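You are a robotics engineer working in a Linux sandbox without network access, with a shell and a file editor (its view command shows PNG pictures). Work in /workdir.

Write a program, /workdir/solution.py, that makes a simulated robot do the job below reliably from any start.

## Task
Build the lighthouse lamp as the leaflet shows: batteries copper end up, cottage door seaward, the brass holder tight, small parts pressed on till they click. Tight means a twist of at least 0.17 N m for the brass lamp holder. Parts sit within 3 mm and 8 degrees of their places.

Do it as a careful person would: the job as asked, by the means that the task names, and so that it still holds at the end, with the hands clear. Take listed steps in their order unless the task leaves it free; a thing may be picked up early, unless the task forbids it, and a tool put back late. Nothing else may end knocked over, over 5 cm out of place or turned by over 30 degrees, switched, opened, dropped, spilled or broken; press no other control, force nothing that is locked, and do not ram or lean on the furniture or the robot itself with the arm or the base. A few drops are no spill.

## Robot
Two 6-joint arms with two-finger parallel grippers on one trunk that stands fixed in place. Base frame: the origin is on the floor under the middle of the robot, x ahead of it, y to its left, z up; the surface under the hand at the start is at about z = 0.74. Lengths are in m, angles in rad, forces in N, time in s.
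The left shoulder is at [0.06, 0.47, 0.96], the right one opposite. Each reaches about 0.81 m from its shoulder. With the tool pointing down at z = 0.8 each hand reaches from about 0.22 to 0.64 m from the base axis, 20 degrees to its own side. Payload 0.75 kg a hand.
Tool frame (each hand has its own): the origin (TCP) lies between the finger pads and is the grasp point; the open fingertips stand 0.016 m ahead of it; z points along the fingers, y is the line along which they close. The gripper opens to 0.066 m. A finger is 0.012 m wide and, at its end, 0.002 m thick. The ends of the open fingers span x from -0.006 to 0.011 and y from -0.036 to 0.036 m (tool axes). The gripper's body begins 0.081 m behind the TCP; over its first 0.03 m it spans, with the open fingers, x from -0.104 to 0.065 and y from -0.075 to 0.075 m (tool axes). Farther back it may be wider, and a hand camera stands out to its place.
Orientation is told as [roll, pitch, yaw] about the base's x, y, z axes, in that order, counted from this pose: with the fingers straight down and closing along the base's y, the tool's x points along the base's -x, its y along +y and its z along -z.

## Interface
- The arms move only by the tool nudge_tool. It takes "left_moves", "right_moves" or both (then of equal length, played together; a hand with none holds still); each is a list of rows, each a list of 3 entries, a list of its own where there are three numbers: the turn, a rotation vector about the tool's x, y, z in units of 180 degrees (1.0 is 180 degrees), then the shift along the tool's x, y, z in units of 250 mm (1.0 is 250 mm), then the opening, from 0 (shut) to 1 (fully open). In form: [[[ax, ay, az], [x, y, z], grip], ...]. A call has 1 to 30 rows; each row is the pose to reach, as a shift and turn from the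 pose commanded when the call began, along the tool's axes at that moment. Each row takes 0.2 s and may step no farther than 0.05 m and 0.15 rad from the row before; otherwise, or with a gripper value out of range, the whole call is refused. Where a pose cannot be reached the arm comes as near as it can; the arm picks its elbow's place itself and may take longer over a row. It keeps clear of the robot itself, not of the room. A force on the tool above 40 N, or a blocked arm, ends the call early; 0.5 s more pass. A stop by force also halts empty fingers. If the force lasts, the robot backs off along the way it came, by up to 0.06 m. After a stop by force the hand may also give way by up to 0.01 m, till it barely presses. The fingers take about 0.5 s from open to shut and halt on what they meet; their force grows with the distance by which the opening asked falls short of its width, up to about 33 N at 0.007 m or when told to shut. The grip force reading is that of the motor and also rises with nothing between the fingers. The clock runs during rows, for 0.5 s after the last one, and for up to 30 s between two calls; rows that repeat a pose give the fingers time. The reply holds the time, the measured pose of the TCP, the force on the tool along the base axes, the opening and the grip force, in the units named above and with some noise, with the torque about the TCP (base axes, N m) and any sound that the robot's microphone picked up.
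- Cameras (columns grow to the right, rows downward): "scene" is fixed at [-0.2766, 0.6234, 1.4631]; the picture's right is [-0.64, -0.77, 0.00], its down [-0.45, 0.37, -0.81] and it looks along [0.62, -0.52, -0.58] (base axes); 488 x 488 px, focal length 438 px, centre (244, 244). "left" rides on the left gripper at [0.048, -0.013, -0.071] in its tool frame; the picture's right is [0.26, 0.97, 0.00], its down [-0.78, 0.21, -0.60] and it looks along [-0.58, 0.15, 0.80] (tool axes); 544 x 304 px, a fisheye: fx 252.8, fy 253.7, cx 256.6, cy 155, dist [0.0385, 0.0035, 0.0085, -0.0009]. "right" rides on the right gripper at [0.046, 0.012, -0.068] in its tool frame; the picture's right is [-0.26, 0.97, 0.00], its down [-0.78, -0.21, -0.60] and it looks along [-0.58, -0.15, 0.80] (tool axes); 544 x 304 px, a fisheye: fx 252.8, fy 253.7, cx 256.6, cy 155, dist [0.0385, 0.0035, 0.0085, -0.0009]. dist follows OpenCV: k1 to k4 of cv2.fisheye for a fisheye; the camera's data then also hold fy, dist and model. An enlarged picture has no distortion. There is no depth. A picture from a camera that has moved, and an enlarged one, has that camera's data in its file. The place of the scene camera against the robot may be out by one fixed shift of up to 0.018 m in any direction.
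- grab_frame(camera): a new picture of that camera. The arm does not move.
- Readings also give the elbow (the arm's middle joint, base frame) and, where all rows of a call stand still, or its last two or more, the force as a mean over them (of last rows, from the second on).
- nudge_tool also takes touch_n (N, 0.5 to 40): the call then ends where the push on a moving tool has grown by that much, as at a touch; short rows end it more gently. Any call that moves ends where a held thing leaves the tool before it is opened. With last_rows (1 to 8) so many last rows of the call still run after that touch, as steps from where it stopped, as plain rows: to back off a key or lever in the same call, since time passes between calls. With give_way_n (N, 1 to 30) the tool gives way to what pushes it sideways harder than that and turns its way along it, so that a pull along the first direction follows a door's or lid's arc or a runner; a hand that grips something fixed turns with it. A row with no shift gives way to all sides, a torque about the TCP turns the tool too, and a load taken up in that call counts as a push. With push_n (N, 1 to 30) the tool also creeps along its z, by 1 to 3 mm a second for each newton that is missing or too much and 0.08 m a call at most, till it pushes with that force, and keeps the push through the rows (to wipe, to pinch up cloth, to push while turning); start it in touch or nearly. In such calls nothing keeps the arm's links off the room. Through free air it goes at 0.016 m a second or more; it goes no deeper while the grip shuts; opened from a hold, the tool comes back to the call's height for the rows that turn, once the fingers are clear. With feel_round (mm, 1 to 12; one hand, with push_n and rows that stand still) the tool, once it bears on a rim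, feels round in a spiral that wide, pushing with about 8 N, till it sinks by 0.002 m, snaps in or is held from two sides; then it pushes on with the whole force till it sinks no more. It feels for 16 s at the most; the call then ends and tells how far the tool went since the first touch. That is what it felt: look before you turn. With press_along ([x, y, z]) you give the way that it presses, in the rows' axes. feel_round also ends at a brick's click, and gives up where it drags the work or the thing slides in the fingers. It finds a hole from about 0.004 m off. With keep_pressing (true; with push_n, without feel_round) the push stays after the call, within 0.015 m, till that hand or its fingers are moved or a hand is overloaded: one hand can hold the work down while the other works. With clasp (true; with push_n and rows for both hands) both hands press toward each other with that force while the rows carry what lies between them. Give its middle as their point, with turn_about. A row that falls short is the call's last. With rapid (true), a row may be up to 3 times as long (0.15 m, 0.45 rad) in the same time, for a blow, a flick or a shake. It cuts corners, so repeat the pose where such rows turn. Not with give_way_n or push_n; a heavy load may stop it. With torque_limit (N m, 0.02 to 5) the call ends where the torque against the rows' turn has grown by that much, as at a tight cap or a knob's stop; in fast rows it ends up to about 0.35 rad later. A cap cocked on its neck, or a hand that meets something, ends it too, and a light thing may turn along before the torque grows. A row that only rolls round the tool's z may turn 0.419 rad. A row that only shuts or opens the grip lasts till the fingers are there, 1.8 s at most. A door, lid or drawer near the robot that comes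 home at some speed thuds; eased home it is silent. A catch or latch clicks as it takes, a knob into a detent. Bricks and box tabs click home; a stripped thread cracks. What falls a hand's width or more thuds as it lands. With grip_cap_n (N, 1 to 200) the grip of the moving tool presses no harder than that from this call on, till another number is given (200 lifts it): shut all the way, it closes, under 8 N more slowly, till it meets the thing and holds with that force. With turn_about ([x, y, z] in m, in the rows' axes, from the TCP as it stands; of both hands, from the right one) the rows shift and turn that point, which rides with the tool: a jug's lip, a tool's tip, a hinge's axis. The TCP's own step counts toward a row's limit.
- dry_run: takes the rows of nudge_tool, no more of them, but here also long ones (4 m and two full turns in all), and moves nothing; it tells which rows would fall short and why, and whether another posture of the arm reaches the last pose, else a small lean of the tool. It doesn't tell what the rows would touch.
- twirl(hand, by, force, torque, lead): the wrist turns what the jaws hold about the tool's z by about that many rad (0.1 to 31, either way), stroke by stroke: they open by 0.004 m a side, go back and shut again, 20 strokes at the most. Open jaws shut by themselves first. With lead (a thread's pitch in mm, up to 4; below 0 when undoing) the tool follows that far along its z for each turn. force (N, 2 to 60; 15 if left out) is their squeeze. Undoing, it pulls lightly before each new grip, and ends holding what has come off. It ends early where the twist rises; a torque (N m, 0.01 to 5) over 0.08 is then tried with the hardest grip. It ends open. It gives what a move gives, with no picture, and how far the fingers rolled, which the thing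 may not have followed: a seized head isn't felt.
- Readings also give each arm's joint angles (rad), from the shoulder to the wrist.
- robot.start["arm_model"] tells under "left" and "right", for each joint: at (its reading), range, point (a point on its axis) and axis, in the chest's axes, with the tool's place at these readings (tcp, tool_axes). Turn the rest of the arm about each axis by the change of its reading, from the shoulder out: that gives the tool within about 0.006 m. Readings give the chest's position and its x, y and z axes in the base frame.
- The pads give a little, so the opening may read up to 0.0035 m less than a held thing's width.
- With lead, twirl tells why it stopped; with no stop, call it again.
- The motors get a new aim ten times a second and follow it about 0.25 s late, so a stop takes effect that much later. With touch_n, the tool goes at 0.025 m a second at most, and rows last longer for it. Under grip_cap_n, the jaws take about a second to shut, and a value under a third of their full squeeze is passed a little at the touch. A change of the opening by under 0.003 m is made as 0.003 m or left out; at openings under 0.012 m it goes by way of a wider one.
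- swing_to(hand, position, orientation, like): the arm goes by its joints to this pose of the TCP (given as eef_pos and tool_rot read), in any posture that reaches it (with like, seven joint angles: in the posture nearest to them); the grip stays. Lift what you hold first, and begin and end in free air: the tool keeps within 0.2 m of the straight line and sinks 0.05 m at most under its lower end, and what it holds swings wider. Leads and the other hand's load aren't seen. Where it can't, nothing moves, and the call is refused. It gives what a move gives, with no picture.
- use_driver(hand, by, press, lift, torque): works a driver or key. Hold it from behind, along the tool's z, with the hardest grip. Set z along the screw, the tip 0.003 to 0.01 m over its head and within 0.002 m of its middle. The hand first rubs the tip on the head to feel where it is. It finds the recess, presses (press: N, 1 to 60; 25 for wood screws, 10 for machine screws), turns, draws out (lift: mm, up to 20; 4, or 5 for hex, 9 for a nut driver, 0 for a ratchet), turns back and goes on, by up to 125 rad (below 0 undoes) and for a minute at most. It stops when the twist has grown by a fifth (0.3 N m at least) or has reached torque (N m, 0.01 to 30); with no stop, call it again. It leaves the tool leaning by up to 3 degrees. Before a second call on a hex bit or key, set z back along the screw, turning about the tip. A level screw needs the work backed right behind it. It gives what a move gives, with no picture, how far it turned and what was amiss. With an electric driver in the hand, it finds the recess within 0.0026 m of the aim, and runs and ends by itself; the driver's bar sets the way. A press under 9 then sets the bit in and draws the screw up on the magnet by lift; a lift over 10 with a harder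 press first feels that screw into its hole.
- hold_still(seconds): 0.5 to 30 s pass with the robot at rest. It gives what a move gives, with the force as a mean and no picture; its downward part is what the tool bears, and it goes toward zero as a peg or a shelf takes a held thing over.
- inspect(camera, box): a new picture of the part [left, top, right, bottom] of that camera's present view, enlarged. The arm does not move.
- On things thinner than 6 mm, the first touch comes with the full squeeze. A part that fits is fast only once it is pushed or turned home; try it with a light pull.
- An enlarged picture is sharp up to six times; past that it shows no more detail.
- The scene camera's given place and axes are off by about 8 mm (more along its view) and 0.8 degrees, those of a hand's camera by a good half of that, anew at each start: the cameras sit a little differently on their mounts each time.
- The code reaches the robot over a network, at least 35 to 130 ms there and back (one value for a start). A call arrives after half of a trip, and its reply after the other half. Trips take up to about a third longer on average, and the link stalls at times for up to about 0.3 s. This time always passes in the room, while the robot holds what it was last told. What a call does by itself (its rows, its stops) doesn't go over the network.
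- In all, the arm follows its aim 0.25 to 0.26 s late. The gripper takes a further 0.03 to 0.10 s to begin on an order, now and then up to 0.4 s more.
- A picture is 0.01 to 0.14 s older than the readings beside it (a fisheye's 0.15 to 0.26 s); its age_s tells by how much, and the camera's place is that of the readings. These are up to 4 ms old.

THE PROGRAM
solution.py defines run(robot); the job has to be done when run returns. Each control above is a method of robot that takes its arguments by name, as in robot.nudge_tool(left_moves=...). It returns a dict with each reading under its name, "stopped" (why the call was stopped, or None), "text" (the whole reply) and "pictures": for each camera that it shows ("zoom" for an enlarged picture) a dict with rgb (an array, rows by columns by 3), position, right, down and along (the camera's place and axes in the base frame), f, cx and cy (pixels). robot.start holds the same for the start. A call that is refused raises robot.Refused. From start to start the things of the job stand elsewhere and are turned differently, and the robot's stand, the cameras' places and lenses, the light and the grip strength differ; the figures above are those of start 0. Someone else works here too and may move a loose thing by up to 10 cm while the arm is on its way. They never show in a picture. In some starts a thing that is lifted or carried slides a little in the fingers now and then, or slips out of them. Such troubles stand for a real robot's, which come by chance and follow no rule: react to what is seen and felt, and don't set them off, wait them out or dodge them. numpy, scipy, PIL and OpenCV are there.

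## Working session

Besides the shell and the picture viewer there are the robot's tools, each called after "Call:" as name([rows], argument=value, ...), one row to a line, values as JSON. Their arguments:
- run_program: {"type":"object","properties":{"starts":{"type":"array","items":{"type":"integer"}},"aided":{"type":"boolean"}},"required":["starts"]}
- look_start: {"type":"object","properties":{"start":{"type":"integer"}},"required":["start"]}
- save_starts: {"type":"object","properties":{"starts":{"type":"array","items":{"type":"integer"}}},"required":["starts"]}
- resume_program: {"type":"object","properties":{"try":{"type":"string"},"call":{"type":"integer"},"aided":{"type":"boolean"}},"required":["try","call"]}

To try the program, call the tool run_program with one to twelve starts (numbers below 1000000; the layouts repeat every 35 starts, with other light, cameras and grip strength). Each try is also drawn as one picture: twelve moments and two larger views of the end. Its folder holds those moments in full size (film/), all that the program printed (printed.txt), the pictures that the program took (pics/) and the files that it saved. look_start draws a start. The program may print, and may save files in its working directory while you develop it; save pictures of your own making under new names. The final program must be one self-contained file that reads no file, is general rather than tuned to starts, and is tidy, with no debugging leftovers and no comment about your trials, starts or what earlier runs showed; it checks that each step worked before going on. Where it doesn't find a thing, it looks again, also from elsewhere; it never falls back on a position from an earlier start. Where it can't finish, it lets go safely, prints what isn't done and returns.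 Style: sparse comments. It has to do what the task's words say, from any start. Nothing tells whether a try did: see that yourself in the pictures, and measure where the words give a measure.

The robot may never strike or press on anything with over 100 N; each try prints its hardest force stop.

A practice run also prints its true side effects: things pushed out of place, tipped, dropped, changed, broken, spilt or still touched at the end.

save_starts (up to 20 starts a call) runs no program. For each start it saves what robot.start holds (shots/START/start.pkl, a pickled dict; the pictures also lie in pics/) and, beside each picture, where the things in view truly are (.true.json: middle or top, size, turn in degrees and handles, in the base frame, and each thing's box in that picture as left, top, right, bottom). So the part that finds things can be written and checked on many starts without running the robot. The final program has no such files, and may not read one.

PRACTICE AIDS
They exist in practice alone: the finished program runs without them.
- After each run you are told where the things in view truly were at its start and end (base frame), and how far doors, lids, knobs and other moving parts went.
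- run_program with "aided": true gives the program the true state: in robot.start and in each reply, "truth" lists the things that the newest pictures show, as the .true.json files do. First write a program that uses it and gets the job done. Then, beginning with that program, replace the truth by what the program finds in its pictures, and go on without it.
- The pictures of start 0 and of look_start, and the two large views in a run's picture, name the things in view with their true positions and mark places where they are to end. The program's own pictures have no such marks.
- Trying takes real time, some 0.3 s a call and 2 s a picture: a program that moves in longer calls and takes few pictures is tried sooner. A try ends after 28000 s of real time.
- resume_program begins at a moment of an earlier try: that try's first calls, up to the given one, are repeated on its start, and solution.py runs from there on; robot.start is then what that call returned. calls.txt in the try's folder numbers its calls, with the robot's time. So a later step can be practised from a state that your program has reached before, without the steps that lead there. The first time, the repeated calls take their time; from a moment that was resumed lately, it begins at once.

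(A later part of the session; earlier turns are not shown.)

```bash
cd /workdir && cat src/d_view.py src/f_see.py src/g_room.py
```

```text
# ---------------------------------------------------------------- pictures

# Against the table's colour: redness, blueness and log brightness, then their spreads.
PAINTS = {
    "white": (-0.10, 0.28, 0.30, 0.035, 0.07, 0.28), "cream": (-0.07, -0.06, 0.35, 0.035, 0.12, 0.15),
    "slate": (-0.19, 0.50, -0.13, 0.035, 0.07, 0.17), "black": (-0.12, 0.45, -1.00, 0.08, 0.22, 0.22),
    "hole": (0.00, 0.00, -0.90, 0.06, 0.16, 0.20),
    "red": (0.85, 0.14, -0.50, 0.16, 0.16, 0.22), "copper": (0.31, -0.32, -0.40, 0.09, 0.17, 0.22),
    "brass": (0.00, -0.55, -0.40, 0.07, 0.22, 0.27), "yellow": (0.02, -0.75, -0.15, 0.05, 0.20, 0.20),
    "navy": (-0.22, 1.00, -0.55, 0.11, 0.18, 0.17), "blue": (-0.42, 1.00, -0.30, 0.09, 0.16, 0.20),
    "land": (-0.30, -0.10, -0.12, 0.035, 0.07, 0.17), "sea": (-0.38, 0.66, 0.12, 0.035, 0.06, 0.15)}


def likeness(colours, mean, spread):
    distance = sum(np.square((colour - m) / s) for colour, m, s in zip(colours, mean, spread))
    return -3 * np.log(1 + distance / 4) - np.log(spread[0] * spread[1] * spread[2], dtype=np.float32)


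class View:
    """An undistorted picture with the camera's pose T, and the things that may hide others."""

    def __init__(self, picture, T=None):
        self.rgb, self.f = picture["rgb"], picture["f"]
        self.c = np.array([picture["cx"], picture["cy"]]) - 0.5
        self.T, self.blockers = camera_pose(picture) if T is None else T, []

    def tones(self):
        smooth = cv2.GaussianBlur(self.rgb.astype(np.float32), (0, 0), 0.8)
        return cv2.transform(smooth, np.float32([[0.33, 0.34, 0.33], [1, -1, 0], [0.5, 0.5, -1]]))

    def shed(self):
        """Drops the large layers, which can be worked out again."""
        for layer in ("tones", "evidence"):
            vars(self).pop(layer, None)

    def weigh_colours(self, spared=()):
        """For each paint, how much likelier it is than the table at each pixel; nothing where the blockers are."""
        r, g, b = (c / float(wood) for c, wood in zip(cv2.split(cv2.GaussianBlur(self.rgb.astype(np.float32), (0, 0), 0.8)), self.arm.wood))
        level = (r + g + b) / 3 + 0.25
        w = np.log(level / 1.25)
        colours, shade = ((r - g) / level + 0.085 * w, (b - g) / level - 0.27 * w, w), np.clip(-w, 0, 0.7)
        table = likeness(colours, (0.008, -0.01, 0), (0.02 + 0.03 * shade, 0.05 + 0.12 * shade, 0.22))
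        self.evidence = {name: np.clip(likeness(colours, v[:3], v[3:]) - table, -4, 14) for name, v in PAINTS.items()}
        beaten = np.maximum(functools.reduce(np.maximum, self.evidence.values()) - 5, 0)
        for name, evidence in self.evidence.items():
            self.evidence[name] = np.clip((evidence - beaten) / 3, -1, 1)
        self.evidence["any"], self.free = np.zeros_like(w), np.ones(w.shape, np.uint8)
        self.bare = (np.abs(colours[0]) < 0.075) & (np.abs(colours[1]) < 0.17) & (np.abs(w) < 0.45)
        self.white = self.evidence["white"] > 0.3
        self.ignore(self.blockers[:1])
        self.ignore(self.blockers[1:], spared=spared)

    def ignore(self, things, margin=2, spared=()):
        self.free &= (1 - cv2.dilate(self.mask(things), np.ones((2 * margin + 1,) * 2))) | self.mask(spared)
        for evidence in vars(self).get("evidence", {}).values():
            evidence *= self.free

    def mask(self, things):
        image = np.zeros(self.rgb.shape[:2], np.uint8)
        for mesh, T in things:
            corners = np.clip(self.pixel(apply(T, mesh.V)), -9000, 9000).round().astype(np.int32)
            for face in corners[mesh.F[mesh.facing(apply(inv(T), self.T[:3, 3]))]]:
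                cv2.fillConvexPoly(image, face, 1)
        return image

    def render(self, mesh, T, across=20):
        """A grid of pixels on the mesh, their paints, and the area that each stands for."""
        u = self.pixel(apply(T, mesh.V))
        low, size = u.min(0), np.ptp(u, axis=0)
        step = max(1.0, math.sqrt(size.prod()) / across)
        grid = low + step * (np.mgrid[:size[0] / step, :size[1] / step].reshape(2, -1).T + 0.5)
        depth, face = mesh.cast(apply(inv(T), self.T[:3, 3]), self.ray(grid) @ T[:3, :3])
        return grid[depth < 9], mesh.paint[face[depth < 9]], step * step

    def support(self, u, paint):
        """The evidence for these paints at these pixels, which may be stacked along a first axis."""
        u, out = np.reshape(u, (-1, len(paint), 2)).astype(np.float32), 0
        for name in np.unique(paint):
            out += cv2.remap(self.evidence[name], u[:, paint == name], None, cv2.INTER_NEAREST).sum(1)
        return out

    def pixel(self, P):
        v = apply(inv(self.T), P)
        return self.c + self.f * v[..., :2] / np.maximum(v[..., 2:], 1e-3)

    def ray(self, u):
        d = (np.asarray(u, float) - self.c) / self.f
        return np.concatenate([d, np.ones(d.shape[:-1] + (1,))], -1) @ self.T[:3, :3].T

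    def on_level(self, u, z):
        d = self.ray(u)
        return self.T[:3, 3] + d * (z - self.T[2, 3]) / np.minimum(d[..., 2:], -1e-3)

    def inside(self, u, margin=3):
        return np.all((u > margin) & (u < np.array(self.rgb.shape[1::-1]) - 1 - margin), axis=-1)

    def hidden(self, P, things, slack=0.0008):
        eye, out = self.T[:3, 3], np.zeros(len(P), bool)
        for mesh, T in things:
            rays = (P - eye) @ T[:3, :3]
            out |= mesh.cast(apply(inv(T), eye), rays)[0] < 1 - slack / np.linalg.norm(rays, axis=1)
        return out

    def outline(self, mesh, T, count=400):
        """Points, directions and weights along the mesh's visible edges, in its own frame."""
        A, B, weight = mesh.edges(apply(inv(T), self.T[:3, 3]))
        length = np.minimum(np.linalg.norm(self.pixel(apply(T, A)) - self.pixel(apply(T, B)), axis=1), 1500)
        ends = np.cumsum(length)
        at = np.arange(1, ends[-1], max(2.5, ends[-1] / (2.5 * count)))
        k = np.searchsorted(ends, at)
        P = B[k] + (A[k] - B[k]) * ((ends[k] - at) / length[k])[:, None]
        keep = np.flatnonzero(self.inside(self.pixel(apply(T, P))))
        keep = keep[~self.hidden(apply(T, P[keep]), [(mesh, T)] + self.blockers)]
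        return P[keep], (B - A)[k[keep]], weight[k[keep]]

    def sample(self, image, u):
        u = u.astype(np.float32)
        return cv2.remap(image, u[..., 0], u[..., 1], cv2.INTER_LINEAR, borderMode=cv2.BORDER_REPLICATE)

    def find_edges(self, u, n, reach):
        """Offsets and strengths of the four clearest edges along each normal."""
        s = np.arange(-int(reach) - 3, int(reach) + 4)
        along = n[:, ::-1] * (1, -1)
        line = sum(self.sample(self.tones, (u + k * along)[:, None] + s[None, :, None] * n[:, None]) for k in (-1.5, 0, 1.5))
        g = np.linalg.norm(line[:, 2:] - line[:, :-2], axis=2) / 3
        a, b, c = g[:, :-2], g[:, 1:-1], g[:, 2:]
        height = np.where((b > a) & (b >= c), b, 0) / (line[:, 2:-2, 0] / 3 + 25)
        offset = s[2:-2] + 0.5 * (a - c) / np.minimum(a - 2 * b + c, -1e-6)
        best = np.argsort(-height, axis=1)[:, :4]
        return np.take_along_axis(offset, best, 1), np.take_along_axis(height, best, 1)

    def edge_rows(self, mesh, T, reach, count=400):
        """Linear equations for a step of T from the edges found near the outline."""
        P, D, weight = self.outline(mesh, T, count)
        if len(P) < 8:
            return np.zeros((0, 6)), np.zeros((0, 4)), np.zeros((0, 4)), np.zeros(0)
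        W = apply(T, P)
        u = self.pixel(W)
        t = self.pixel(apply(T, P + D * 1e-3)) - u
        n = t[:, ::-1] * (1, -1) / np.maximum(np.linalg.norm(t, axis=1), 1e-12)[:, None]
        offset, height = self.find_edges(u, n, reach)
        v = apply(inv(self.T), W)
        g = (np.c_[n, -np.sum(n * v[:, :2], axis=1) / v[:, 2]] * (self.f / v[:, 2:])) @ self.T[:3, :3].T
        return np.c_[g, np.cross(W - T[:3, 3], g)], offset, height, weight


def camera_pose(picture):
    u, _, v = np.linalg.svd(np.array([picture["right"], picture["down"], picture["along"]], float).T)
    return pose(picture["position"], u @ v)


class Fit:
    """A pose fitted to a picture's edges; score is the share of the outline that lies on an edge."""

    def __init__(self, view, mesh, T, spread, reaches=(12, 6, 3), start=None, axes=None, count=400):
        B = np.kron(np.eye(2), np.eye(3) if axes is None else axes)
        prior = B @ np.diag(1 / np.square(spread)) @ B.T
        self.T, self.score, self.count, self.info = T if start is None else start, 0.0, 0, np.zeros((6, 6))
        fine = max(0.7, 0.5 * mesh.rough * view.f / norm(apply(T, mesh.middle) - view.T[:3, 3]))
        for reach in np.maximum(reaches, 3 * fine):
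            J, offset, height, weight = view.edge_rows(mesh, self.T, reach, count)
            if not len(J):
                self.score = 0.0
                return
            trust = np.clip(height / 0.04 - 0.4, 0, 1) * np.sqrt(height / np.maximum(height.max(1), 1e-6)[:, None])
            step, off = np.zeros(6), gap(self.T, T)
            for sigma in np.maximum(reach * np.array([0.6, 0.45, 0.33, 0.25, 0.2, 0.2]), fine):
                like = trust * np.exp(-0.5 * ((offset - (J @ step)[:, None]) / sigma) ** 2)
                total = like.sum(1)
                aim = (like * offset).sum(1) / np.maximum(total, 1e-9)
                w = weight * total / (total + 0.15) / (sigma ** 2 * max(1.0, len(J) / 150))
                self.info = (J.T * w) @ J
                step = np.linalg.solve(self.info + prior, (J.T * w) @ aim - prior @ off)
            self.T = moved(self.T, step)
            hit = ((np.abs(offset - (J @ step)[:, None]) < 2.2 * fine) & (trust > 0.3)).any(1)
            self.score, self.count = float(hit @ weight / weight.sum()), int(hit.sum())


# ---------------------------------------------------------------- finding things

def on_table(P):
    return (P[..., 0] > 0.15) & (P[..., 0] < 0.86) & (np.abs(P[..., 1]) < 0.78)


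def grounded(mesh, T):
    """The pose, set on the table if it is about that high."""
    low = apply(T, mesh.V)[:, 2].min() - TABLE
    return shifted(T, -UP * low * (low < 0.005))


def judge(view, thing):
    """The share of the thing that is in view, and how well the colours there agree."""
    u, paint, _ = view.render(thing.mesh, thing.T)
    if not len(u):
        return 0.0, 0.0
    seen = cv2.remap(view.free, u[None].astype(np.float32), None, cv2.INTER_NEAREST)[0] > 0
    return seen.mean(), view.support(u, paint)[0] / max((seen & (paint != "any")).sum(), 1)


def guesses(view, kind, centre, area, level):
    """The resting poses of a kind that best cover a patch of its paint, with the evidence for each."""
    found, spot = [], view.on_level(centre, level + kind.mesh.middle[2])
    for tilt in kind.tilts:
        for yaw in kind.yaws(tilt):
            T = kind.resting(spot, tilt, yaw, level)
            u, paint, each = view.render(kind.mesh, T, 60 if kind.name == "rack" else 16)
            u, paint = u[paint != "any"], paint[paint != "any"]
            if not 0.3 < len(u) * each / area < 12:
                break
            reach = 0.3 * np.ptp(u, axis=0).max() + 2
            shifts = centre - u.mean(0) + np.mgrid[-1:1:13j, -1:1:13j].reshape(2, -1).T * reach
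            if kind.name == "rack":
                shifts = centre - u
            score = view.support(u + shifts[:, None], paint) * each
            middle = apply(T, kind.mesh.middle)
            found.append((score.max(), shifted(T, view.on_level(view.pixel(middle) + shifts[score.argmax()], middle[2]) - middle)))
    return sorted(found, key=lambda item: -item[0])


def slid(view, mesh, T, reach, plane=np.eye(3)[:2]):
    """The pose, slid in a plane to where the mesh's paints fit best, and the evidence for it there."""
    u, paint, each = view.render(mesh, T)
    if not len(u):
        return T, 0.0
    middle, shifts = apply(T, mesh.middle), np.mgrid[-1:1:21j, -1:1:21j].reshape(2, -1).T @ plane * reach
    score = view.support(u + (view.pixel(middle + shifts) - view.pixel(middle))[:, None], paint)
    return shifted(T, shifts[score >= score.max() - 0.02 * len(u)].mean(0)), score.max() * each


def spot_things(view, kinds, keep=2, level=TABLE):
    """Everything in a picture that looks like one of these kinds; so many guesses are kept for each patch and kind."""
    found = []
    for paint in {kind.paint for kind in kinds}:
        evidence = np.maximum(view.evidence[paint], view.evidence[{"navy": "blue", "brass": "yellow"}.get(paint, paint)])
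        patches = cv2.morphologyEx((evidence > 0.6).astype(np.uint8), cv2.MORPH_CLOSE, np.ones((3, 3)))
        _, _, stats, centres = cv2.connectedComponentsWithStats(patches)
        for area, centre in zip(stats[1:, 4], centres[1:]):
            spot = view.on_level(centre, level + 0.015)
            true_area = area * (apply(inv(view.T), spot)[2] / view.f / MM) ** 2
            if not on_table(spot) or not 40 < true_area < 9000 or area < 25:
                continue
            tries = [(score, kind, T) for kind in kinds if kind.paint == paint for score, T in guesses(view, kind, centre, area, level)[:keep]]
            most = max([item[0] for item in tries] + [0.4 * area])
            for score, kind, T in tries:
                if score > 0.7 * most:
                    reach = np.clip(0.003 * view.f / norm(spot - view.T[:3, 3]), 5, 14)
                    fit = Fit(view, kind.mesh, T, [0.005, 0.005, 0.0012, 0.01, 0.01, 0.2], (reach, 0.6 * reach, 3), count=150)
                    thing = Thing(kind, fit.T)
                    thing.eye = view.T[:3, 3]
                    share, agreement = judge(view, thing)
                    thing.quality = fit.score * max(agreement, 0) ** 0.5 * min(1, score / most) * np.interp(share, (0.45, 0.6, 0.9), (0, 0.8, 1))
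                    thing.T = grounded(kind.mesh, fit.T)
                    if thing.quality > 0.4:
                        found.append(thing)
    return found


def choose(sightings, counts, refuted):
    """The things that the sightings, a list for each picture, best agree on; less trust goes to refuted ones."""
    def same(a, b):
        return a.kind is b.kind and norm(a.middle - b.middle) < 0.016

    def votes(thing):
        total = sum(max([other.quality ** 6 for other in things if same(thing, other)] + [0]) for things in sightings)
        doubts = sum(same(thing, other) and abs(thing.tilt - other.tilt) < 0.5 for other in refuted)
        return (total + 0.5 * thing.quality ** 6) * 0.1 ** doubts

    def apart(thing, other):
        off_sight = norm(np.cross(other.middle - thing.eye, unit(thing.middle - thing.eye)))
        return off_sight > 0.012 and norm((other.middle - thing.middle)[:2]) > 0.8 * (other.kind.size[1] + thing.kind.size[1]) + 0.004

    chosen = []
    for thing in sorted((thing for things in sightings for thing in things), key=votes, reverse=True):
        if sum(other.kind is thing.kind for other in chosen) < counts[thing.kind] and all(apart(thing, other) for other in chosen):
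            chosen.append(thing)
    return chosen


# ---------------------------------------------------------------- keeping clear

GRID = 0.002
FLOOR_PLAN = np.dstack([*np.meshgrid(np.arange(500) * GRID, np.arange(900) * GRID - 0.9), np.full((900, 500), TABLE)])


def cell(P):
    return np.clip(((P[..., :2] - FLOOR_PLAN[0, 0, :2]) / GRID).round().astype(np.int32), 0, (499, 899))


def disc(radius):
    return cv2.getStructuringElement(cv2.MORPH_ELLIPSE, (2 * radius + 1,) * 2)


def shell(*spans, step=12):
    """Points on the faces of a box given in mm."""
    P = np.stack(np.meshgrid(*(np.linspace(a, b, math.ceil((b - a) / step) + 1) for a, b in spans)), -1).reshape(-1, 3)
    return P[((P == P.min(0)) | (P == P.max(0))).any(1)] * MM


def body_points(side):
    return np.vstack([shell((-36, 28), (-84, 84), (-100, -68)), shell((-120, -36), (-20, 20), (-136, -93)),
                      shell((35, 67), sorted((0, -25 * side)), (-90, -68)), shell((-36, 36), (-36, 36), (-235, -110), step=18)])


def finger_points(width):
    z = np.array([16.1, 11, 5, -3, -13, -25, -36, -47, -58])
    x0, x1, y0, y1 = (np.interp(z, (-47, -25, 16.1), v) for v in ((-27, -15.8, -1), (27, 16.8, 8.9), (6, 4, 0), (29, 20.4, 1.6)))
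    return np.vstack([np.c_[x0 + a * (x1 - x0), side * (width / MM / 2 + y), z]
                      for side in (1, -1) for a in (0, 0.33, 0.67, 1) for y in (y0, (y0 + y1) / 2, y1)]) * MM


class Heights:
    """The room as a height for each spot of the table, also grown sideways in steps."""

    def __init__(self, ground, things=()):
        self.map = ground.astype(np.float32)
        for mesh, T in things:
            faces, layer = apply(T, mesh.V)[mesh.F[mesh.N @ T[2, :3] > -0.2]], np.zeros_like(self.map)
            tops = faces[..., 2].max(1)
            for corners, top in zip(cell(faces[np.argsort(tops)]), np.sort(tops)):
                cv2.fillConvexPoly(layer, corners, top)
            np.maximum(self.map, layer, out=self.map)
        self.grown = np.dstack([self.map, *(cv2.dilate(self.map, disc(r)) for r in (1, 3, 6, 10))])

    def clearance(self, T, points):
        """About how far the points, in each of the poses, stay from everything; 0.02 at most."""
        P = points.astype(np.float32) @ np.swapaxes(T[..., :3, :3], -1, -2).astype(np.float32) + T[..., None, :3, 3].astype(np.float32)
        i = cell(P)
        above = np.maximum(P[..., 2:] - self.grown[i[..., 1], i[..., 0]], np.float32([-9, 0.0015, 0.003, 0.007, 0.013]))
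        return np.minimum(above.min((-1, -2)), 0.02)

    def round_hand(self, arm, q, points):
        return np.minimum(self.clearance(arm.forward(q), points), arm.off_body(q, points) + 0.002)

    def round_arm(self, arm, q):
        elbow, wrist, _ = arm.links(q)
        forearm = pose(wrist[..., None, :] + (elbow - wrist)[..., None, :] * np.linspace(0.1, 0.7, 5)[:, None])
        return np.minimum(self.round_hand(arm, q, body_points(arm.side)),
                          self.clearance(forearm, shell((-35, 35), (-35, 35), (-40, -39), step=24)).min(-1))

    def in_sight(self, eye, point, short=0.04):
        """Whether nothing stands between the eyes and the point, but for its nearest surroundings."""
        way = eye - point
        length = np.linalg.norm(way, axis=-1)[..., None, None]
        P = point[..., None, :] + way[..., None, :] / length * (short + (length - short) * np.linspace(0, 1, 40)[:, None])
        i = cell(P)
        return (P[..., 2] > self.grown[i[..., 1], i[..., 0], 2]).all(-1)

    def route(self, arm, goal, load):
        """Joint angles that lead to the goal with the arm and the load's points in the clear, or None."""
        def margin(q):
            return np.minimum(self.round_arm(arm, q), self.round_hand(arm, q, load))

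        def stops(q):
            T = arm.forward(q)
            inward = unit((arm.shoulder - T[:3, 3]) * (1, 1, 0))
            raised = [arm.inverse(shifted(T, UP * up + inward * back)) for up in (0.03, 0.07, 0.12, 0.18, 0.25) for back in (0, 0.08)]
            raised += [q - (0, turn, fold, 0, 0, 0) for turn in (0.15, 0.3, 0.5, 0.7) for fold in (0, -0.5 * turn, -turn)]
            least = min(margin(q) - 0.001, 0.012)
            return [q] + [p for p in raised if arm.room(p) > min(arm.room(q), 0) - 0.01 and np.abs(p - q).max() < 1.2
                          and margin(p) > 0.012 and margin(np.linspace(q, p, 14)).min() > least]

        def length(ends):
            return sum(norm((b - a) * (1, 1, 1, 0.4, 0.5, 0.2)) for a, b in zip(ends, ends[1:]))

        def free(a, b):
            count = 3 * len(arm.swing(a, b)) + 1
            near = np.linspace(0, count / 12, count)
            least = np.minimum(0.012, np.minimum(margin(a) + 0.012 * (near > 1), margin(b) + 0.012 * (near[::-1] > 1)) - 0.001)
            return (margin(np.linspace(a, b, count)) > least).all()

        start = arm.joints
        if free(start, goal):
            return arm.swing(start, goal)
        ways = [[start, a, b, goal] for a in stops(start) for b in stops(goal)]
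        ways = sorted(ways, key=length)[:150] + sorted(([start, a, arm.tucked(a), arm.tucked(b), b, goal] for _, a, b, _ in ways), key=length)[:80]
        for ends in ways:
            if all(free(a, b) for a, b in zip(ends[1:-2], ends[2:-1])):
                return np.vstack([arm.swing(a, b) for a, b in zip(ends, ends[1:]) if norm(a - b) > 0])
        return None
```

```bash
cd /workdir && cat src/h_plan.py src/i_survey.py
```

```text
# ---------------------------------------------------------------- planning grips

BACK_OFF = pose([0, 0, -0.045])
PITCHES = np.radians(np.arange(-180, 180, 7.5))
DEPTHS = (0.006, 0.0095, 0.0125)


def holds_of(kind):
    """The poses that a part may have in the fingers."""
    return np.array([pose([0.004, 0, depth], rot_y(pitch)) @ pose(-kind.grip) @ spin(flip)
                     for pitch in PITCHES for depth in DEPTHS for flip in (0, math.pi)[:1 + (kind.name == "cottage")]])


def spins_of(kind, T):
    """The poses of a part that are as good as T."""
    if kind.turns:
        return T @ spin(np.array([0, math.pi][:1 + (kind.name != "cottage")]))
    if abs(T[2, 2]) > 0.98:
        return T @ spin(np.radians(np.arange(0, 360, 10)))
    return T @ spin(math.atan2(T[2, 1], T[2, 0]) + np.array([0, math.pi]))


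def stance_costs(arm, heights, tools, opening, rise=0.025, back_off=True):
    """What it costs to grip or let go at each tool pose, and to come and go; infinite where it cannot be done."""
    T, costs = tools.reshape(-1, 4, 4), np.full(tools.shape[:-2], np.inf)
    k = np.flatnonzero(T[:, 2, 2] < -0.3)
    q = arm.inverse(np.stack([T[k], T[k] @ BACK_OFF if back_off else T[k], shifted(T[k], UP * rise)]))
    room = arm.room(q).min(0)
    keep = (room > 0.02) & (np.abs(q - q[0]).max((0, 2)) < 0.9)
    k, q, room = k[keep], q[:, keep], room[keep]
    fingers = heights.round_hand(arm, q[0], finger_points(opening))
    keep = fingers > 0.001
    k, q, room, fingers = k[keep], q[:, keep], room[keep], fingers[keep]
    body = heights.round_arm(arm, q[:1 + back_off]).min(0, initial=1)
    lean = np.arccos(np.clip(-T[k, 2, 2], -1, 1))
    cost = (lean / 0.7) ** 2 + 0.1 / (room + 0.05) + ((0.02 - body) / 0.01) ** 2 + 0.0015 / fingers + 0.1 / q[0, :, 4] ** 2
    costs.flat[k] = np.where(body > 0.004, cost, np.inf)
    return costs


def gape(kind):
    return min(kind.width + 0.018, OPEN)


def slack(kind):
    return min(kind.width + 0.009, OPEN)


class Stop:
    """A pose at which a part is picked up or put down, with the best tool pose and its cost for each arm and hold."""

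    def __init__(self, arms, heights, kind, T, holds, opening, rise=0.025, back_off=True):
        self.T, tools = T, spins_of(kind, T) @ inv(holds)[:, None]
        costs = np.array([stance_costs(arm, heights, tools, opening, rise, back_off) for arm in arms])
        self.costs, self.tools = costs.min(2), tools[np.arange(len(holds)), costs.argmin(2)]
        self.settled = self


def pick_up(arms, heights, thing):
    return Stop(arms, heights, thing.kind, thing.T, holds_of(thing.kind), gape(thing.kind), rise_over(heights, thing.kind, thing.T))


def rise_over(heights, kind, T):
    """How far above this pose the part is clear of all that lies under it."""
    i = cell(apply(T, np.vstack([kind.mesh.V * (k, k, 1) for k in (0, 0.5, 1)])))
    return max(heights.grown[i[:, 1], i[:, 0], 3].max() - apply(T, kind.mesh.V)[:, 2].min(), 0.01) + 0.014


def view_poses(arm, heights, point, distance, facing=None, short=0.06):
    """Joint angles from which the hand's camera sees the point, with their costs."""
    R = rot_z(np.radians(np.arange(0, 360, 15)))[:, None] @ rot_y(-np.radians(np.arange(-30, 50, 10))) @ DOWN_TOOL
    R = R.reshape(-1, 3, 3)
    sight = R @ unit([-0.42, 0.11 * arm.side, 0.9])
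    T = pose(point - sight * distance - R @ arm.mount[:3, 3], R)
    q = arm.inverse(T)
    keep = (arm.room(q) > 0.03) & heights.in_sight(point - sight * distance, np.broadcast_to(point, sight.shape), short)
    q, sight = q[keep], sight[keep]
    keep = np.minimum(heights.round_arm(arm, q), heights.round_hand(arm, q, finger_points(OPEN))) > 0.015
    q, sight = q[keep], sight[keep]
    odd = (np.arccos(-sight[:, 2]) - 0.5) ** 2
    if facing is not None:
        odd = 4 * np.min([1 + sight @ unit(side * facing + UP * 0.8) for side in (1, -1)], 0)
    return q, 4 * odd + 0.3 * np.linalg.norm((q - arm.joints) * (1, 1, 1, 0.5, 0.5, 0.5), axis=1)


def alike(kind, T, near):
    """The pose that looks like T and is turned most like near."""
    if kind.name == "chimney" and T[:3, 2] @ near[:3, 2] < 0:
        T = T @ MARKS[kind.name][3]
    M = T[:3, :3].T @ near[:3, :3]
    turn = math.atan2(M[1, 0] - M[0, 1], M[0, 0] + M[1, 1])
    return T @ spin(round(turn / math.pi) * math.pi if kind.turns else turn)


def halts(arms, heights, kind, tilts, holds, spots):
    """Ways to put a part down in between. The buoy may be let go at a slant, from which it rocks upright."""
    stops = []
    for spot in spots:
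        for tilt in tilts:
            stops += [Stop(arms, heights, kind, kind.resting(spot, tilt, yaw), holds, gape(kind)) for yaw in kind.yaws(tilt)[::2]]
            if tilt == 0 and kind.name == "buoy" and max(tilts) > 1.7:
                upright = stops[-1]
                for yaw in kind.yaws(1)[::2]:
                    stops.append(Stop(arms, heights, kind, kind.resting(spot, 0.45, yaw), holds, gape(kind)))
                    stops[-1].settled = upright
    return stops


def plan(arms, heights, thing, goal, spots):
    """The first leg of the cheapest way to the goal, if there is one: the arm, its tool pose, and where to put the part down first."""
    kind, holds = thing.kind, holds_of(thing.kind)
    shallow = 40 * (holds @ [*kind.grip, 1])[:, 2]
    stops = [pick_up(arms, heights, thing), Stop(arms, heights, kind, goal, holds, slack(kind), rise_over(heights, kind, goal), False)]
    if not all(np.isfinite(stop.costs.min()) for stop in stops):
        return None
    if not (stops[0].costs + stops[1].costs).min() < 9:
        tilts = [tilt for tilt in kind.tilts if tilt == 0 or abs(tilt - thing.tilt) < 0.15 or tilt < 2.4 < thing.tilt]
        stops += halts(arms, heights, kind, tilts, holds, spots())
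    hidden = np.maximum(holds[:, 0, 2] + 0.2, 0) ** 2 * 12
    into = np.array([(stop.costs + shallow + hidden * (1 if stop is stops[1] else 0.3)).ravel() for stop in stops])
    out_of = np.array([(stop.settled.costs + shallow).ravel() for stop in stops])
    legs = np.array([(costs + into).min(1) for costs in out_of]) + 4
    to_go = legs[:, 1]
    for _ in range(3):
        to_go = np.minimum(to_go, (legs + to_go)[:, 2:].min(1, initial=np.inf))
    to_go[:2] = np.inf, 0
    second = (legs[0] + to_go).argmin()
    if not np.isfinite(legs[0, second] + to_go[second]):
        return None
    k, hold = divmod((out_of[0] + into[second]).argmin(), len(holds))
    return arms[k], stops[0].tools[k, hold], None if second == 1 else stops[second]


def rough_grip(arms, heights, thing):
    """The cheapest grip of any sort on a part, if there is one: the arm, its tool pose and the opening. The heights include the part."""
    R = rot_z(np.radians(np.arange(0, 360, 10)))[:, None] @ rot_y(PITCHES[np.abs(PITCHES) < 1.1]) @ DOWN_TOOL
    offsets = [(0, depth) for depth in DEPTHS] + [(0.002, DEPTHS[-1])]
    tools = np.array([pose(lug + UP * up, R) @ pose([-0.004, 0, -depth])
                      for lug in apply(thing.T, thing.kind.lugs) for up, depth in offsets]).reshape(-1, 4, 4)
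    tools = tools[heights.clearance(tools, finger_points(0)) < 0]
    askew = np.sin(2 * np.arcsin(np.clip(tools[:, :3, 1] @ thing.T[:3, 0 if thing.kind.turns else 2], -1, 1))) ** 2
    extra, options = 3 * askew + 100 * tools[:, 2, 3], []
    for opening in (0.026, 0.034, 0.042, 0.05, 0.058, OPEN):
        wide = heights.clearance(tools, finger_points(opening - 0.01 * (opening < OPEN))) > 0.001
        for arm in arms if wide.any() else ():
            costs = stance_costs(arm, heights, tools[wide], opening) + extra[wide] + 40 * opening
            options.append((costs.min(), arm, tools[wide][costs.argmin()], opening))
        tools, extra = tools[~wide], extra[~wide]
    best = min(options, key=lambda option: option[0], default=[np.inf])
    return best[1:] if np.isfinite(best[0]) else None


# ---------------------------------------------------------------- getting to know the table

# The right hand's x, y, lean and turn for the pictures of its half of the table; the left hand's are mirrored.
SWEEP = ((0.26, -0.55, 0, 1.4), (0.24, -0.46, 0, 0), (0.32, -0.46, 0, 0), (0.40, -0.46, 0, 0), (0.44, -0.46, 0.15, 0), (0.46, -0.46, 0.35, 0),
         (0.47, -0.46, 0.52, 0), (0.47, -0.15, 0.52, 0), (0.46, -0.15, 0.35, 0), (0.44, -0.15, 0.15, 0), (0.40, -0.15, 0, 0),
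         (0.32, -0.15, 0, 0), (0.24, -0.15, 0, 0), (0.26, -0.2, 0, 1.4), (0.26, -0.1, 0, -1.4), (0.26, -0.35, 0, -1.4))


def fit_mount(arm, views):
    """Finds the camera's place on the hand from the fingers, which are what stays dark in all pictures."""
    clean = np.sort(np.stack([view.rgb for view in views]), 0)[-3]
    grey = cv2.GaussianBlur(clean.mean(2), (0, 0), 1.5)
    outline = np.dstack([(grey > 0.5 * np.percentile(grey, 80)) * 150 + 20] * 3).astype(np.uint8)
    lens, T = dict(f=views[0].f, cx=views[0].c[0] + 0.5, cy=views[0].c[1] + 0.5), np.eye(4)
    for rgb, reaches in ((outline, (60, 40, 20, 10, 5)), (clean, (5, 3, 3))):
        T = Fit(View(dict(lens, rgb=rgb), arm.told_mount), finger_mesh(views[0].width), np.eye(4), [0.005] * 3 + [0.012] * 3, reaches, T).T
    arm.mount = inv(T) @ arm.told_mount
    arm.wood = np.median(np.concatenate([view.rgb[:150].reshape(-1, 3)[::7] for view in views]), 0)


def spot_base(view):
    """The base's rough pose by its land and sea, with the evidence for it."""
    P = FLOOR_PLAN[::2, ::2] + UP * (DECK - TABLE)
    u = view.pixel(P)
    seen = view.sample(np.dstack([view.evidence["land"], view.evidence["sea"]]), u)
    seen = np.maximum(seen, 0) * view.inside(u)[..., None]
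    grid, best = np.dstack(np.meshgrid(*[np.arange(-35, 36) * 2 * GRID] * 2)), (0, None)
    if seen.sum((0, 1)).min() > 60:
        for yaw in np.radians(np.arange(0, 360, 7.5)):
            x, y = np.moveaxis(grid @ rot_z(yaw)[:2, :2] / MM, -1, 0)
            slab = (np.abs(x) < 67) & (np.abs(y) < 104)
            land = slab & (x > -22) & (np.hypot(x - ROD[0], y - ROD[1]) > 35) & ((np.abs(x - CELLS[0]) > 20) | (np.abs(y - CELLS[1]) > 34))
            match = cv2.matchTemplate(seen, np.dstack([land, slab & (x < -28)]).astype(np.float32) * 2 - 0.5, cv2.TM_CCORR)
            i, j = np.unravel_index(match.argmax(), match.shape)
            if match[i, j] > best[0]:
                best = (match[i, j], pose([*P[i + 35, j + 35, :2], TABLE], rot_z(yaw)))
    return best


def sight_base(view, weight):
    """A list with the picture, the base's pose in its camera's frame and this weight, or an empty one."""
    view.weigh_colours()
    evidence, T = spot_base(view)
    fit = evidence > 400 and Fit(view, BASE, T, [0.02] * 3 + [0.06] * 3, (24, 16, 10, 6, 3, 3))
    view.shed()
    return [(view, inv(view.T) @ fit.T, weight)] if fit and fit.score > 0.7 and fit.count > 120 else []


def calibrate(arms, sightings):
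    """Finds the joints' offsets, the cameras' places and the base's pose from the base as seen in many postures."""
    def misfit(x):
        base, out = pose([x[0], x[1], TABLE], rot_z(x[2])), []
        for arm, (offsets, step) in zip(arms, x[3:].reshape(2, 2, 6)):
            out += [offsets / 0.05, step / ([0.0005] * 3 + [0.003] * 3)]
            out += [gap(arm.forward(view.read + offsets) @ moved(arm.mount, step) @ seen, base) / ([0.0003] * 3 + [0.0015] * 3) * weight
                    for view, seen, weight in sightings if view.arm is arm]
        return np.concatenate(out)

    rough = sightings[-1][0].T @ sightings[-1][1]
    x = least_squares(misfit, np.r_[rough[:2, 3], yaw_of(rough), np.zeros(24)], loss="soft_l1", f_scale=2).x
    for arm, (offsets, step) in zip(arms, x[3:].reshape(2, 2, 6)):
        arm.offsets, arm.mount = offsets, moved(arm.mount, step)
    return pose([x[0], x[1], TABLE], rot_z(x[2]))


def from_above(views, images):
    """The mean of one image for each picture, laid on the table, and how many pictures show each spot."""
    total, count = np.zeros((2, *FLOOR_PLAN.shape[:2]))
    for view, image in zip(views, images):
        u = view.pixel(FLOOR_PLAN)
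        seen = view.inside(u) & (view.sample(view.free, u) > 0)
        total, count = total + seen * view.sample(image.astype(np.float32), u), count + seen
    return total / np.maximum(count, 1), count


def find_leaflet(views):
    """The leaflet's pose from the foot of the largest white patch."""
    white = from_above(views, [view.white for view in views])[0] > 0.6
    white &= on_table(FLOOR_PLAN) & (FLOOR_PLAN[..., 0] > 0.45) & (np.abs(FLOOR_PLAN[..., 1]) < 0.55)
    _, labels, stats, _ = cv2.connectedComponentsWithStats(cv2.morphologyEx(white.astype(np.uint8), cv2.MORPH_CLOSE, disc(3)))
    if stats[1:, 4].max(initial=0) < 4000:
        return None
    patch = labels == 1 + stats[1:, 4].argmax()
    rows = np.flatnonzero(patch.any(1))
    x, y = FLOOR_PLAN[rows, patch[rows].argmax(1), :2].T
    slope, foot = theilslopes(x, y, method="joint")[:2]
    near = x < foot + slope * y + 0.03
    middle = (y[near].min() + y[near].max()) / 2
    return pose([foot + slope * middle, middle, TABLE], rot_z(-math.atan(slope)))


class Room:
    """What is known of the table, and the arms' ways about it."""

    def __init__(self, robot):
        self.sounds = []
        self.arms = [Arm(robot, hand, self.sounds) for hand in ("left", "right")]
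        self.base, self.fixed, self.loose, self.built, self.sweeps = None, [], [], {}, 0
        self.ground = np.where(FLOOR_PLAN[..., 0] < 0.68, TABLE + 0.165, TABLE + 0.3)
        self.bare, self.cached, self.lost, self.refuted = None, None, None, []

    def solids(self, skip=None):
        return [*self.fixed, *([] if self.base is None else [(BASE, self.base)]),
                *((thing.mesh, thing.T) for thing in [*self.loose, *self.built.values()] if thing is not skip)]

    def heights(self, skip=None):
        solids = self.solids(skip)
        key = b"".join(T.tobytes() for _, T in solids), id(self.ground)
        if not self.cached or self.cached[0] != key:
            self.cached = key, Heights(self.ground, solids)
        return self.cached[1]

    def wanted(self):
        """How many of each kind are still to be found on the table."""
        return {kind: kind.count - sum(seat.kind is kind for seat in self.built) for kind in KINDS.values()}

    def travel(self, arm, goal):
        for other in self.arms:
            if other is not arm:
                self.park(other)
        self.move(arm, goal)

    def move(self, arm, goal):
        load = finger_points(max(arm.width, arm.opening))
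        if arm.held:
            load = np.vstack([load, apply(arm.hold, arm.held.mesh.V)])
        arm.sync()
        path = self.heights().route(arm, goal, load)
        if path is None:
            raise Trouble(f"the {arm.hand} arm has no free way")
        arm.follow(path)

    def park(self, arm):
        rest = pose([0.25, 0.6 * arm.side, 1.05], DOWN_TOOL)
        if norm(arm.tool[:3, 3] - rest[:3, 3]) > 0.05:
            self.move(arm, arm.inverse(rest))

    def viewer(self, point, distance, facing=None):
        """Takes the handiest free arm to where its camera sees the point."""
        options = [(cost + (arm.tool[1, 3] * arm.side > 0.55), k, q) for k, arm in enumerate(self.arms) if not arm.held
                   for scale in (1, 1.4) for q, cost in zip(*view_poses(arm, self.heights(), point, distance * scale, facing))
                   for cost in [cost + 2 * scale]]
        if not options:
            raise Trouble("no camera can get a view")
        _, k, q = min(options, key=lambda option: option[0])
        self.travel(self.arms[k], q)
        return self.arms[k]

    def sweep(self, arm, shift=0.0):
        """Pictures of the arm's half of the table."""
        views = []
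        for x, y, lean, turn in SWEEP:
            R = rot_y(-lean) @ rot_z(-(turn + 0.26) * arm.side) @ DOWN_TOOL
            q = arm.inverse(pose([x + shift / 3, (shift - y) * arm.side, 1.04], R))
            if arm.room(q) > 0 and self.heights().round_arm(arm, q) > 0.015:
                self.travel(arm, q)
                views.append(arm.look())
        return views

    def survey(self):
        views, sightings = [], []
        for arm in self.arms:
            arm.sync()
        for arm in self.arms:
            views += self.sweep(arm)
            fit_mount(arm, [view for view in views if view.arm is arm])
        for view in views:
            sightings += sight_base(view.arm.aim(view), 0.5)
        if not sightings:
            raise Trouble("the base is not to be seen")
        middle = np.median([(view.T @ seen)[:3, 3] for view, seen, _ in sightings], 0) + UP * 0.03
        for arm in self.arms[::-1]:
            for q in self.varied_postures(arm, middle):
                self.travel(arm, q)
                sightings += sight_base(arm.look(middle, 0.16), 1.0)
        self.base = calibrate(self.arms, sightings)
        leaflet = find_leaflet([view.arm.aim(view) for view in views])
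        self.fixed = [] if leaflet is None else [(LEAFLET, leaflet)]
        self.take_stock(views)

    def varied_postures(self, arm, point, count=7):
        options = np.vstack([view_poses(arm, self.heights(), point, distance, short=distance)[0] for distance in (0.27, 0.33)])
        chosen = [options[np.linalg.norm(options - arm.joints, axis=1).argmin()]]
        while len(chosen) < count:
            apart = np.linalg.norm((options[:, None] - chosen) * (2, 1.5, 1, 1, 1.5, 0.7), axis=2).min(1)
            chosen.append(options[apart.argmax()])
        return sorted(chosen, key=lambda q: q[3] + q[5])

    def take_stock(self, views):
        sightings, self.loose, self.fixed = [], [], [solid for solid in self.fixed if solid[0] is LEAFLET]
        for view in views:
            view.weigh_colours()
            view.ignore(self.solids())
            sightings.append(spot_things(view, KINDS.values()))
            view.shed()
        things = choose(sightings, self.wanted(), self.refuted)
        self.fixed += [(thing.mesh, thing.T) for thing in things if thing.kind.name == "rack"]
        self.loose = [thing for thing in things if thing.kind.name != "rack"]
        for view in views:
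            view.ignore(self.solids(), 7)
        bare, count = from_above(views, [view.bare for view in views])
        self.bare = ((bare > 0.5) | (count == 0)) & (cv2.morphologyEx((bare > 0.5).astype(np.uint8), cv2.MORPH_CLOSE, disc(30)) > 0)
        unknown = (bare < 0.2) & (count > 0) & (FLOOR_PLAN[..., 0] > 0.3) & (Heights(FLOOR_PLAN[..., 2], self.solids()).grown[..., 4] < TABLE + 0.04)
        clutter = cv2.morphologyEx(unknown.astype(np.uint8), cv2.MORPH_OPEN, disc(5))
        self.ground = TABLE + np.maximum(0.03 * clutter, 0.025 * (FLOOR_PLAN[..., 0] < 0.17))
```

```bash
cd /workdir && cat src/e_arm.py; sed -n 268,290p src/k_job.py
```

```text
# ---------------------------------------------------------------- arms

OPEN = 0.066
LOW = np.array([-2.4, -1.72, 0.42, -2.1, 0.2, -2.9])
HIGH = np.array([2.4, 1.24, 2.95, 2.1, 2.1, 2.9])
SAG = np.array([0, 2.75, 2.35, 5, 5, 0]) * 1e-3
PLAY = np.array([2.2, 3.6, 2.9, 2.2, 2.8, 2.5]) * 1e-3
DEAD_BAND = np.array([1.2, 2.0, 3.0, 2.5, 2.5, 2.5]) * 1e-3
STIFFNESS = np.array([150.0, 300, 320, 45, 100, 9])


def read_pose(reply, hand):
    return pose(reply[hand + "_eef_pos"], Rotation.from_euler("xyz", reply[hand + "_tool_rot"]).as_matrix() @ DOWN_TOOL)


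class Arm:
    """One arm. Poses are true ones: the motors' readings with the joints' offsets put right."""

    def __init__(self, robot, hand, sounds):
        self.robot, self.hand, self.side = robot, hand, 1 if hand == "left" else -1
        self.shoulder = np.array([0.06, 0.47 * self.side, 0.96])
        self.offsets, self.bias, self.way = np.zeros(6), np.zeros(6), np.zeros(6)
        self.reply, self.opening, self.sounds = robot.start, OPEN, sounds
        self.held = self.hold = self.wood = None
        self.command, self.synced = read_pose(robot.start, hand), False
        self.told_mount = inv(self.command) @ camera_pose(robot.start["pictures"][hand])
        self.lens, self.mount = robot.start["pictures"][hand], self.told_mount

    def links(self, q):
        upper = rot_z(q[..., 0]) @ rot_y(q[..., 1])
        fore = upper @ rot_y(q[..., 2])
        R = fore @ rot_z(q[..., 3]) @ rot_y(q[..., 4]) @ rot_z(q[..., 5])
        elbow = self.shoulder + upper @ (0.06, 0, 0.3)
        wrist = elbow + 0.3 * fore[..., 2]
        return elbow, wrist, pose(wrist + 0.1997 * R[..., 2], R)

    def forward(self, q):
        return self.links(q)[2]

    def inverse(self, T):
        """Joint angles for tool poses; a pose out of reach gives a stretched elbow."""
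        w = T[..., :3, 3] - 0.1997 * T[..., :3, 2] - self.shoulder
        a, b, kink = math.hypot(0.06, 0.3), 0.3, math.atan2(0.06, 0.3)
        d = np.linalg.norm(w, axis=-1)
        q0 = np.arctan2(w[..., 1], w[..., 0])
        q1 = np.arccos(w[..., 2] / d) - np.arccos(np.clip((a * a + d * d - b * b) / (2 * a * d), -1, 1)) - kink
        q2 = math.pi - np.arccos(np.clip((a * a + b * b - d * d) / (2 * a * b), -1, 1)) + kink
        M = rot_y(-q1 - q2) @ rot_z(-q0) @ T[..., :3, :3]
        return np.stack([q0, q1, q2, np.arctan2(M[..., 1, 2], M[..., 0, 2]), np.arccos(np.clip(M[..., 2, 2], -1, 1)),
                         np.arctan2(M[..., 2, 1], -M[..., 2, 0])], -1)

    def room(self, q):
        """How far the joints are from their nearest limit."""
        return np.minimum(q - self.offsets - LOW, HIGH - q + self.offsets).min(-1)

    def off_body(self, q, points):
        """How far points of the hand keep from the robot's stand, as the robot itself reckons it."""
        T = self.forward(q - self.offsets)
        if T[..., 0, 3].min(initial=1) > 0.38:
            return 1.0
        x, y, z = np.moveaxis(T[..., :3, :3] @ points.T + T[..., :3, 3:], -2, 0)
        column = np.maximum(np.hypot(x - self.shoulder[0], y - self.shoulder[1]) - 0.118, z - 1.03)
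        return np.minimum(np.maximum(x - 0.191, z - 0.84), column).min(-1)

    def tucked(self, q):
        """The arm drawn in and up, facing the same way."""
        return np.array([q[0], -0.35, 1.95, *q[3:]])

    def jacobian(self, q):
        return np.array([gap(self.forward(q + 1e-5 * e), self.forward(q)) for e in np.eye(6)]).T / 1e-5

    @property
    def joints(self):
        return self.inverse(read_pose(self.reply, self.hand)) + self.offsets

    @property
    def tool(self):
        return self.forward(self.joints)

    @property
    def width(self):
        return self.reply[self.hand + "_gripper_width"]

    @property
    def empty(self):
        return self.width < (self.opening + 0.006 if self.opening else 0.0008)

    def lead(self, q, way):
        """How far the command has to be ahead of joints that move this way, for weight and friction."""
        elbow, wrist, T = self.links(q)
        forearm = unit(wrist - elbow)
        across = np.array([-math.sin(q[0]), math.cos(q[0]), 0])
        hand = np.cross(0.71 * T[:3, 2], -UP)
        lower = hand + np.cross(12.4 * (wrist - elbow), -UP)
        whole = lower + np.cross(21.2 * (elbow - self.shoulder), -UP)
        weight = np.array([0, whole @ across, lower @ across, hand @ forearm, hand @ unit(np.cross(forearm, T[:3, 2])), 0])
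        return way * (PLAY + 0.48 * SAG * np.abs(weight)) - SAG * weight

    def call(self, name, **options):
        try:
            reply = getattr(self.robot, name)(**options)
        except self.robot.Refused as refusal:
            raise Trouble(f"the {self.hand} arm refused a move: {refusal}") from None
        self.sounds.extend(re.findall("[a-z]+", " ".join(re.findall("heard:(.*)", reply["text"]))))
        if name != "inspect":
            self.reply = reply
        return reply

    def send(self, commands, **options):
        """Plays commanded poses, with rows put in where they are too far apart."""
        rows = []
        for A, B in zip([self.command, *commands], commands):
            step = gap(B, A)
            rows += list(between(A, B, max(1, math.ceil(norm(step[:3]) / 0.048), math.ceil(norm(step[3:]) / 0.145))))
        for k in range(0, len(rows), 30):
            steps = [inv(self.command) @ T for T in rows[k:k + 30]]
            moves = [[(rotvec(T[:3, :3]) / math.pi).tolist(), (T[:3, 3] / 0.25).tolist(), self.opening / OPEN] for T in steps]
            self.call("nudge_tool", **{self.hand + "_moves": moves}, **options)
            self.command = rows[k:k + 30][-1]
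            if self.reply["stopped"] or "out of reach" in self.reply["text"]:
                self.lose_command()
                return False
        return True

    def lose_command(self):
        self.synced = False
        self.command = self.forward(self.joints - self.offsets + self.lead(self.joints, 0))

    def sync(self):
        """Makes the commanded pose known again; for free air only."""
        if not self.synced:
            self.command = self.forward(self.joints - self.offsets + self.lead(self.joints, 0))
            turn = Rotation.from_matrix(self.command[:3, :3] @ DOWN_TOOL).as_euler("xyz")
            self.call("swing_to", hand=self.hand, position=self.command[:3, 3].tolist(), orientation=turn.tolist(),
                      like=list(self.reply[self.hand + "_joint angles"]))
            self.synced, self.bias = not self.reply["stopped"], np.zeros(6)

    def give(self, q, force):
        """How far the joints yield to a force downward."""
        return -force * self.jacobian(q)[2] / STIFFNESS

    def follow(self, path, learn=True, force=0.0):
        """Runs through joint angles, one row each, with the command leading by what the joints will trail."""
        last, push = self.joints, self.give(path[-1], force)
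        commands, far = [], np.abs(path[-1] - last).max() > 0.3
        for q in path + push:
            self.way = np.where(np.abs(q - last) > DEAD_BAND, np.sign(q - last), self.way)
            commands.append(self.forward(q - self.offsets + self.lead(q, self.way) + self.bias * (not far)))
            last = np.where((q - last) * self.way > 0, q, last)
        if not self.send(commands + commands[-1:] * 3) or norm(gap(self.tool, self.forward(path[-1]))[:3]) > 0.03:
            self.lose_command()
            raise Trouble(f"the {self.hand} arm was held up")
        if learn and not force:
            self.bias = self.bias * (not far) + (0.6 if far else 0.35) * np.clip(path[-1] - self.joints, -0.012, 0.012)

    def line(self, T, step=0.02, learn=True, force=0.0):
        """Moves straight to T, by so much a row."""
        change = gap(T, self.tool)
        count = max(1, math.ceil(norm(change[:3]) / step), math.ceil(norm(change[3:]) / 0.13))
        path = self.inverse(between(self.tool, T, count))
        if self.room(path).min() < -0.14 or np.abs(np.diff(path, axis=0, prepend=[self.joints])).max() > 0.7:
            raise Trouble(f"the {self.hand} arm cannot reach")
        self.follow(path, learn, force)

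    def settle(self, T, tries=3):
        for _ in range(tries):
            if norm((self.tool - T)[:3, 3] * (1, 1, 0.6)) < 0.001:
                break
            self.line(T)

    def sink(self, T, radius):
        """Goes down to T with a light push, while the wrist takes the tool round in small circles."""
        t = np.linspace(0, 1, 19)[1:]
        path = self.inverse(shifted(T, np.outer(np.maximum(1 - 2.5 * t, 0), UP) * (self.tool[2, 3] - T[2, 3])))
        circles = np.c_[np.cos(16 * t), np.sin(16 * t), 0 * t] * radius * np.minimum(4 * np.minimum(t, 1 - t), 1)[:, None]
        path[:, 3:] += circles @ np.linalg.inv(self.jacobian(path[-1])[[0, 1, 5], 3:]).T
        self.follow(path, force=1.5)

    def press(self, T, force, sway=0.0):
        """Leans on what the tool touches at T, and rocks it to and fro in all directions by sway."""
        q = self.inverse(T)
        push = self.give(q, force)
        self.way = np.clip(push / PLAY, -1, 1)
        command = self.forward(q - self.offsets + self.lead(q, self.way) + push)
        rocking = shifted(command, sway * np.repeat(rot_z(2.75 * np.arange(8 * bool(sway)))[:, 0], 3, 0))
        return self.send([*between(self.command, command, 3), *rocking, command, command])

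    def swing(self, start, goal):
        """The joint angles on the way from start to goal, about a row apart."""
        ends = self.forward(np.linspace(start, goal, 9))
        shift = np.linalg.norm(np.diff(ends[:, :3, 3], axis=0), axis=1).max()
        turn = np.linalg.norm(np.diff(ends[:, :3, :3], axis=0), axis=(1, 2)).max() / math.sqrt(2)
        return np.linspace(start, goal, math.ceil(8 * max(shift / 0.042, turn / 0.13) + 1e-6) + 1)[1:]

    def fingers(self, opening, **options):
        self.opening = min(max(opening, 0.0), OPEN)
        self.send([self.command] * 2, **options)

    def look(self, target=None, radius=1.0):
        """An enlarged picture round a point, or a wide one, with the camera's true pose."""
        centre, half = np.array([256.0, 140.0]), 140.0
        if target is not None:
            v = apply(inv(self.tool @ self.mount), target)
            off = angle(v, UP)
            centre = np.array([self.lens["cx"], self.lens["cy"]]) + self.lens["f"] * off * (1 + 0.04 * off * off) * unit(v[:2])
            half = np.clip(self.lens["f"] * radius / norm(v), 42, 140)
        centre = np.clip(centre, 10, (534, 294))
        box = np.clip([*(centre - half), *(centre + half)], 0, (544, 304, 544, 304))
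        picture = self.call("inspect", camera=self.hand, box=box.tolist())["pictures"]["zoom"]
        view = View(picture)
        view.arm, view.width, view.read = self, self.width, self.inverse(view.T @ inv(self.told_mount))
        return self.aim(view)

    def aim(self, view):
        view.tool = self.forward(view.read + self.offsets)
        view.T, view.blockers = view.tool @ self.mount, [(finger_mesh(view.width), view.tool)]
        return view


        turned, calm, strained, peak, narrowest = 0.0, 1.0, 0.0, 0.0, arm.width
        while turned < reach - 0.01 and peak < TIGHT + 0.08 and strained < 0.4 and arm.width > thing.kind.width - 0.004:
            step = min(0.3 if calm >= 1 else 0.09, reach - turned)
            axis = anchor + ((arm.tool @ hold)[:3, 3] - anchor) * (0.5, 0.5, 0.9)
            path = pose(axis, rot_z(-turned - np.linspace(0, step, 4)[1:])) @ first
            arm.follow(arm.inverse(path), force=2)
            twist = min(arm.reply[arm.hand + "_wrist_torque"][2], gap(arm.tool, path[-1])[5] * STIFFNESS[5] / first[2, 2] ** 2)
            turned, peak, narrowest = turned + step, max(peak, twist), min(narrowest, arm.width)
            calm = 0.0 if twist > 0.09 or arm.width > narrowest + 0.0005 else calm + step
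            strained += min(step, 0.09) * (twist > TIGHT)
        return peak, turned

    def tighten(self):
        """Screws the holder down stroke by stroke, taking a new grip in between."""
        thing = self.built[HOLDER]
        arm, tool, reach = self.stroke_on(thing)
        hold, arm.opening, stalls = inv(thing.T) @ tool, slack(thing.kind), 0
        self.travel(arm, arm.inverse(shifted(tool, UP * 0.025)))
        self.locate(self.look_at(arm, thing), HOLDER)
        arm.line(thing.T @ hold, 0.006)
        for _ in range(math.ceil(7 * 2 * math.pi / reach)):
            self.locate(self.look_at(arm, thing), HOLDER)
            arm.settle(thing.T @ hold)
```

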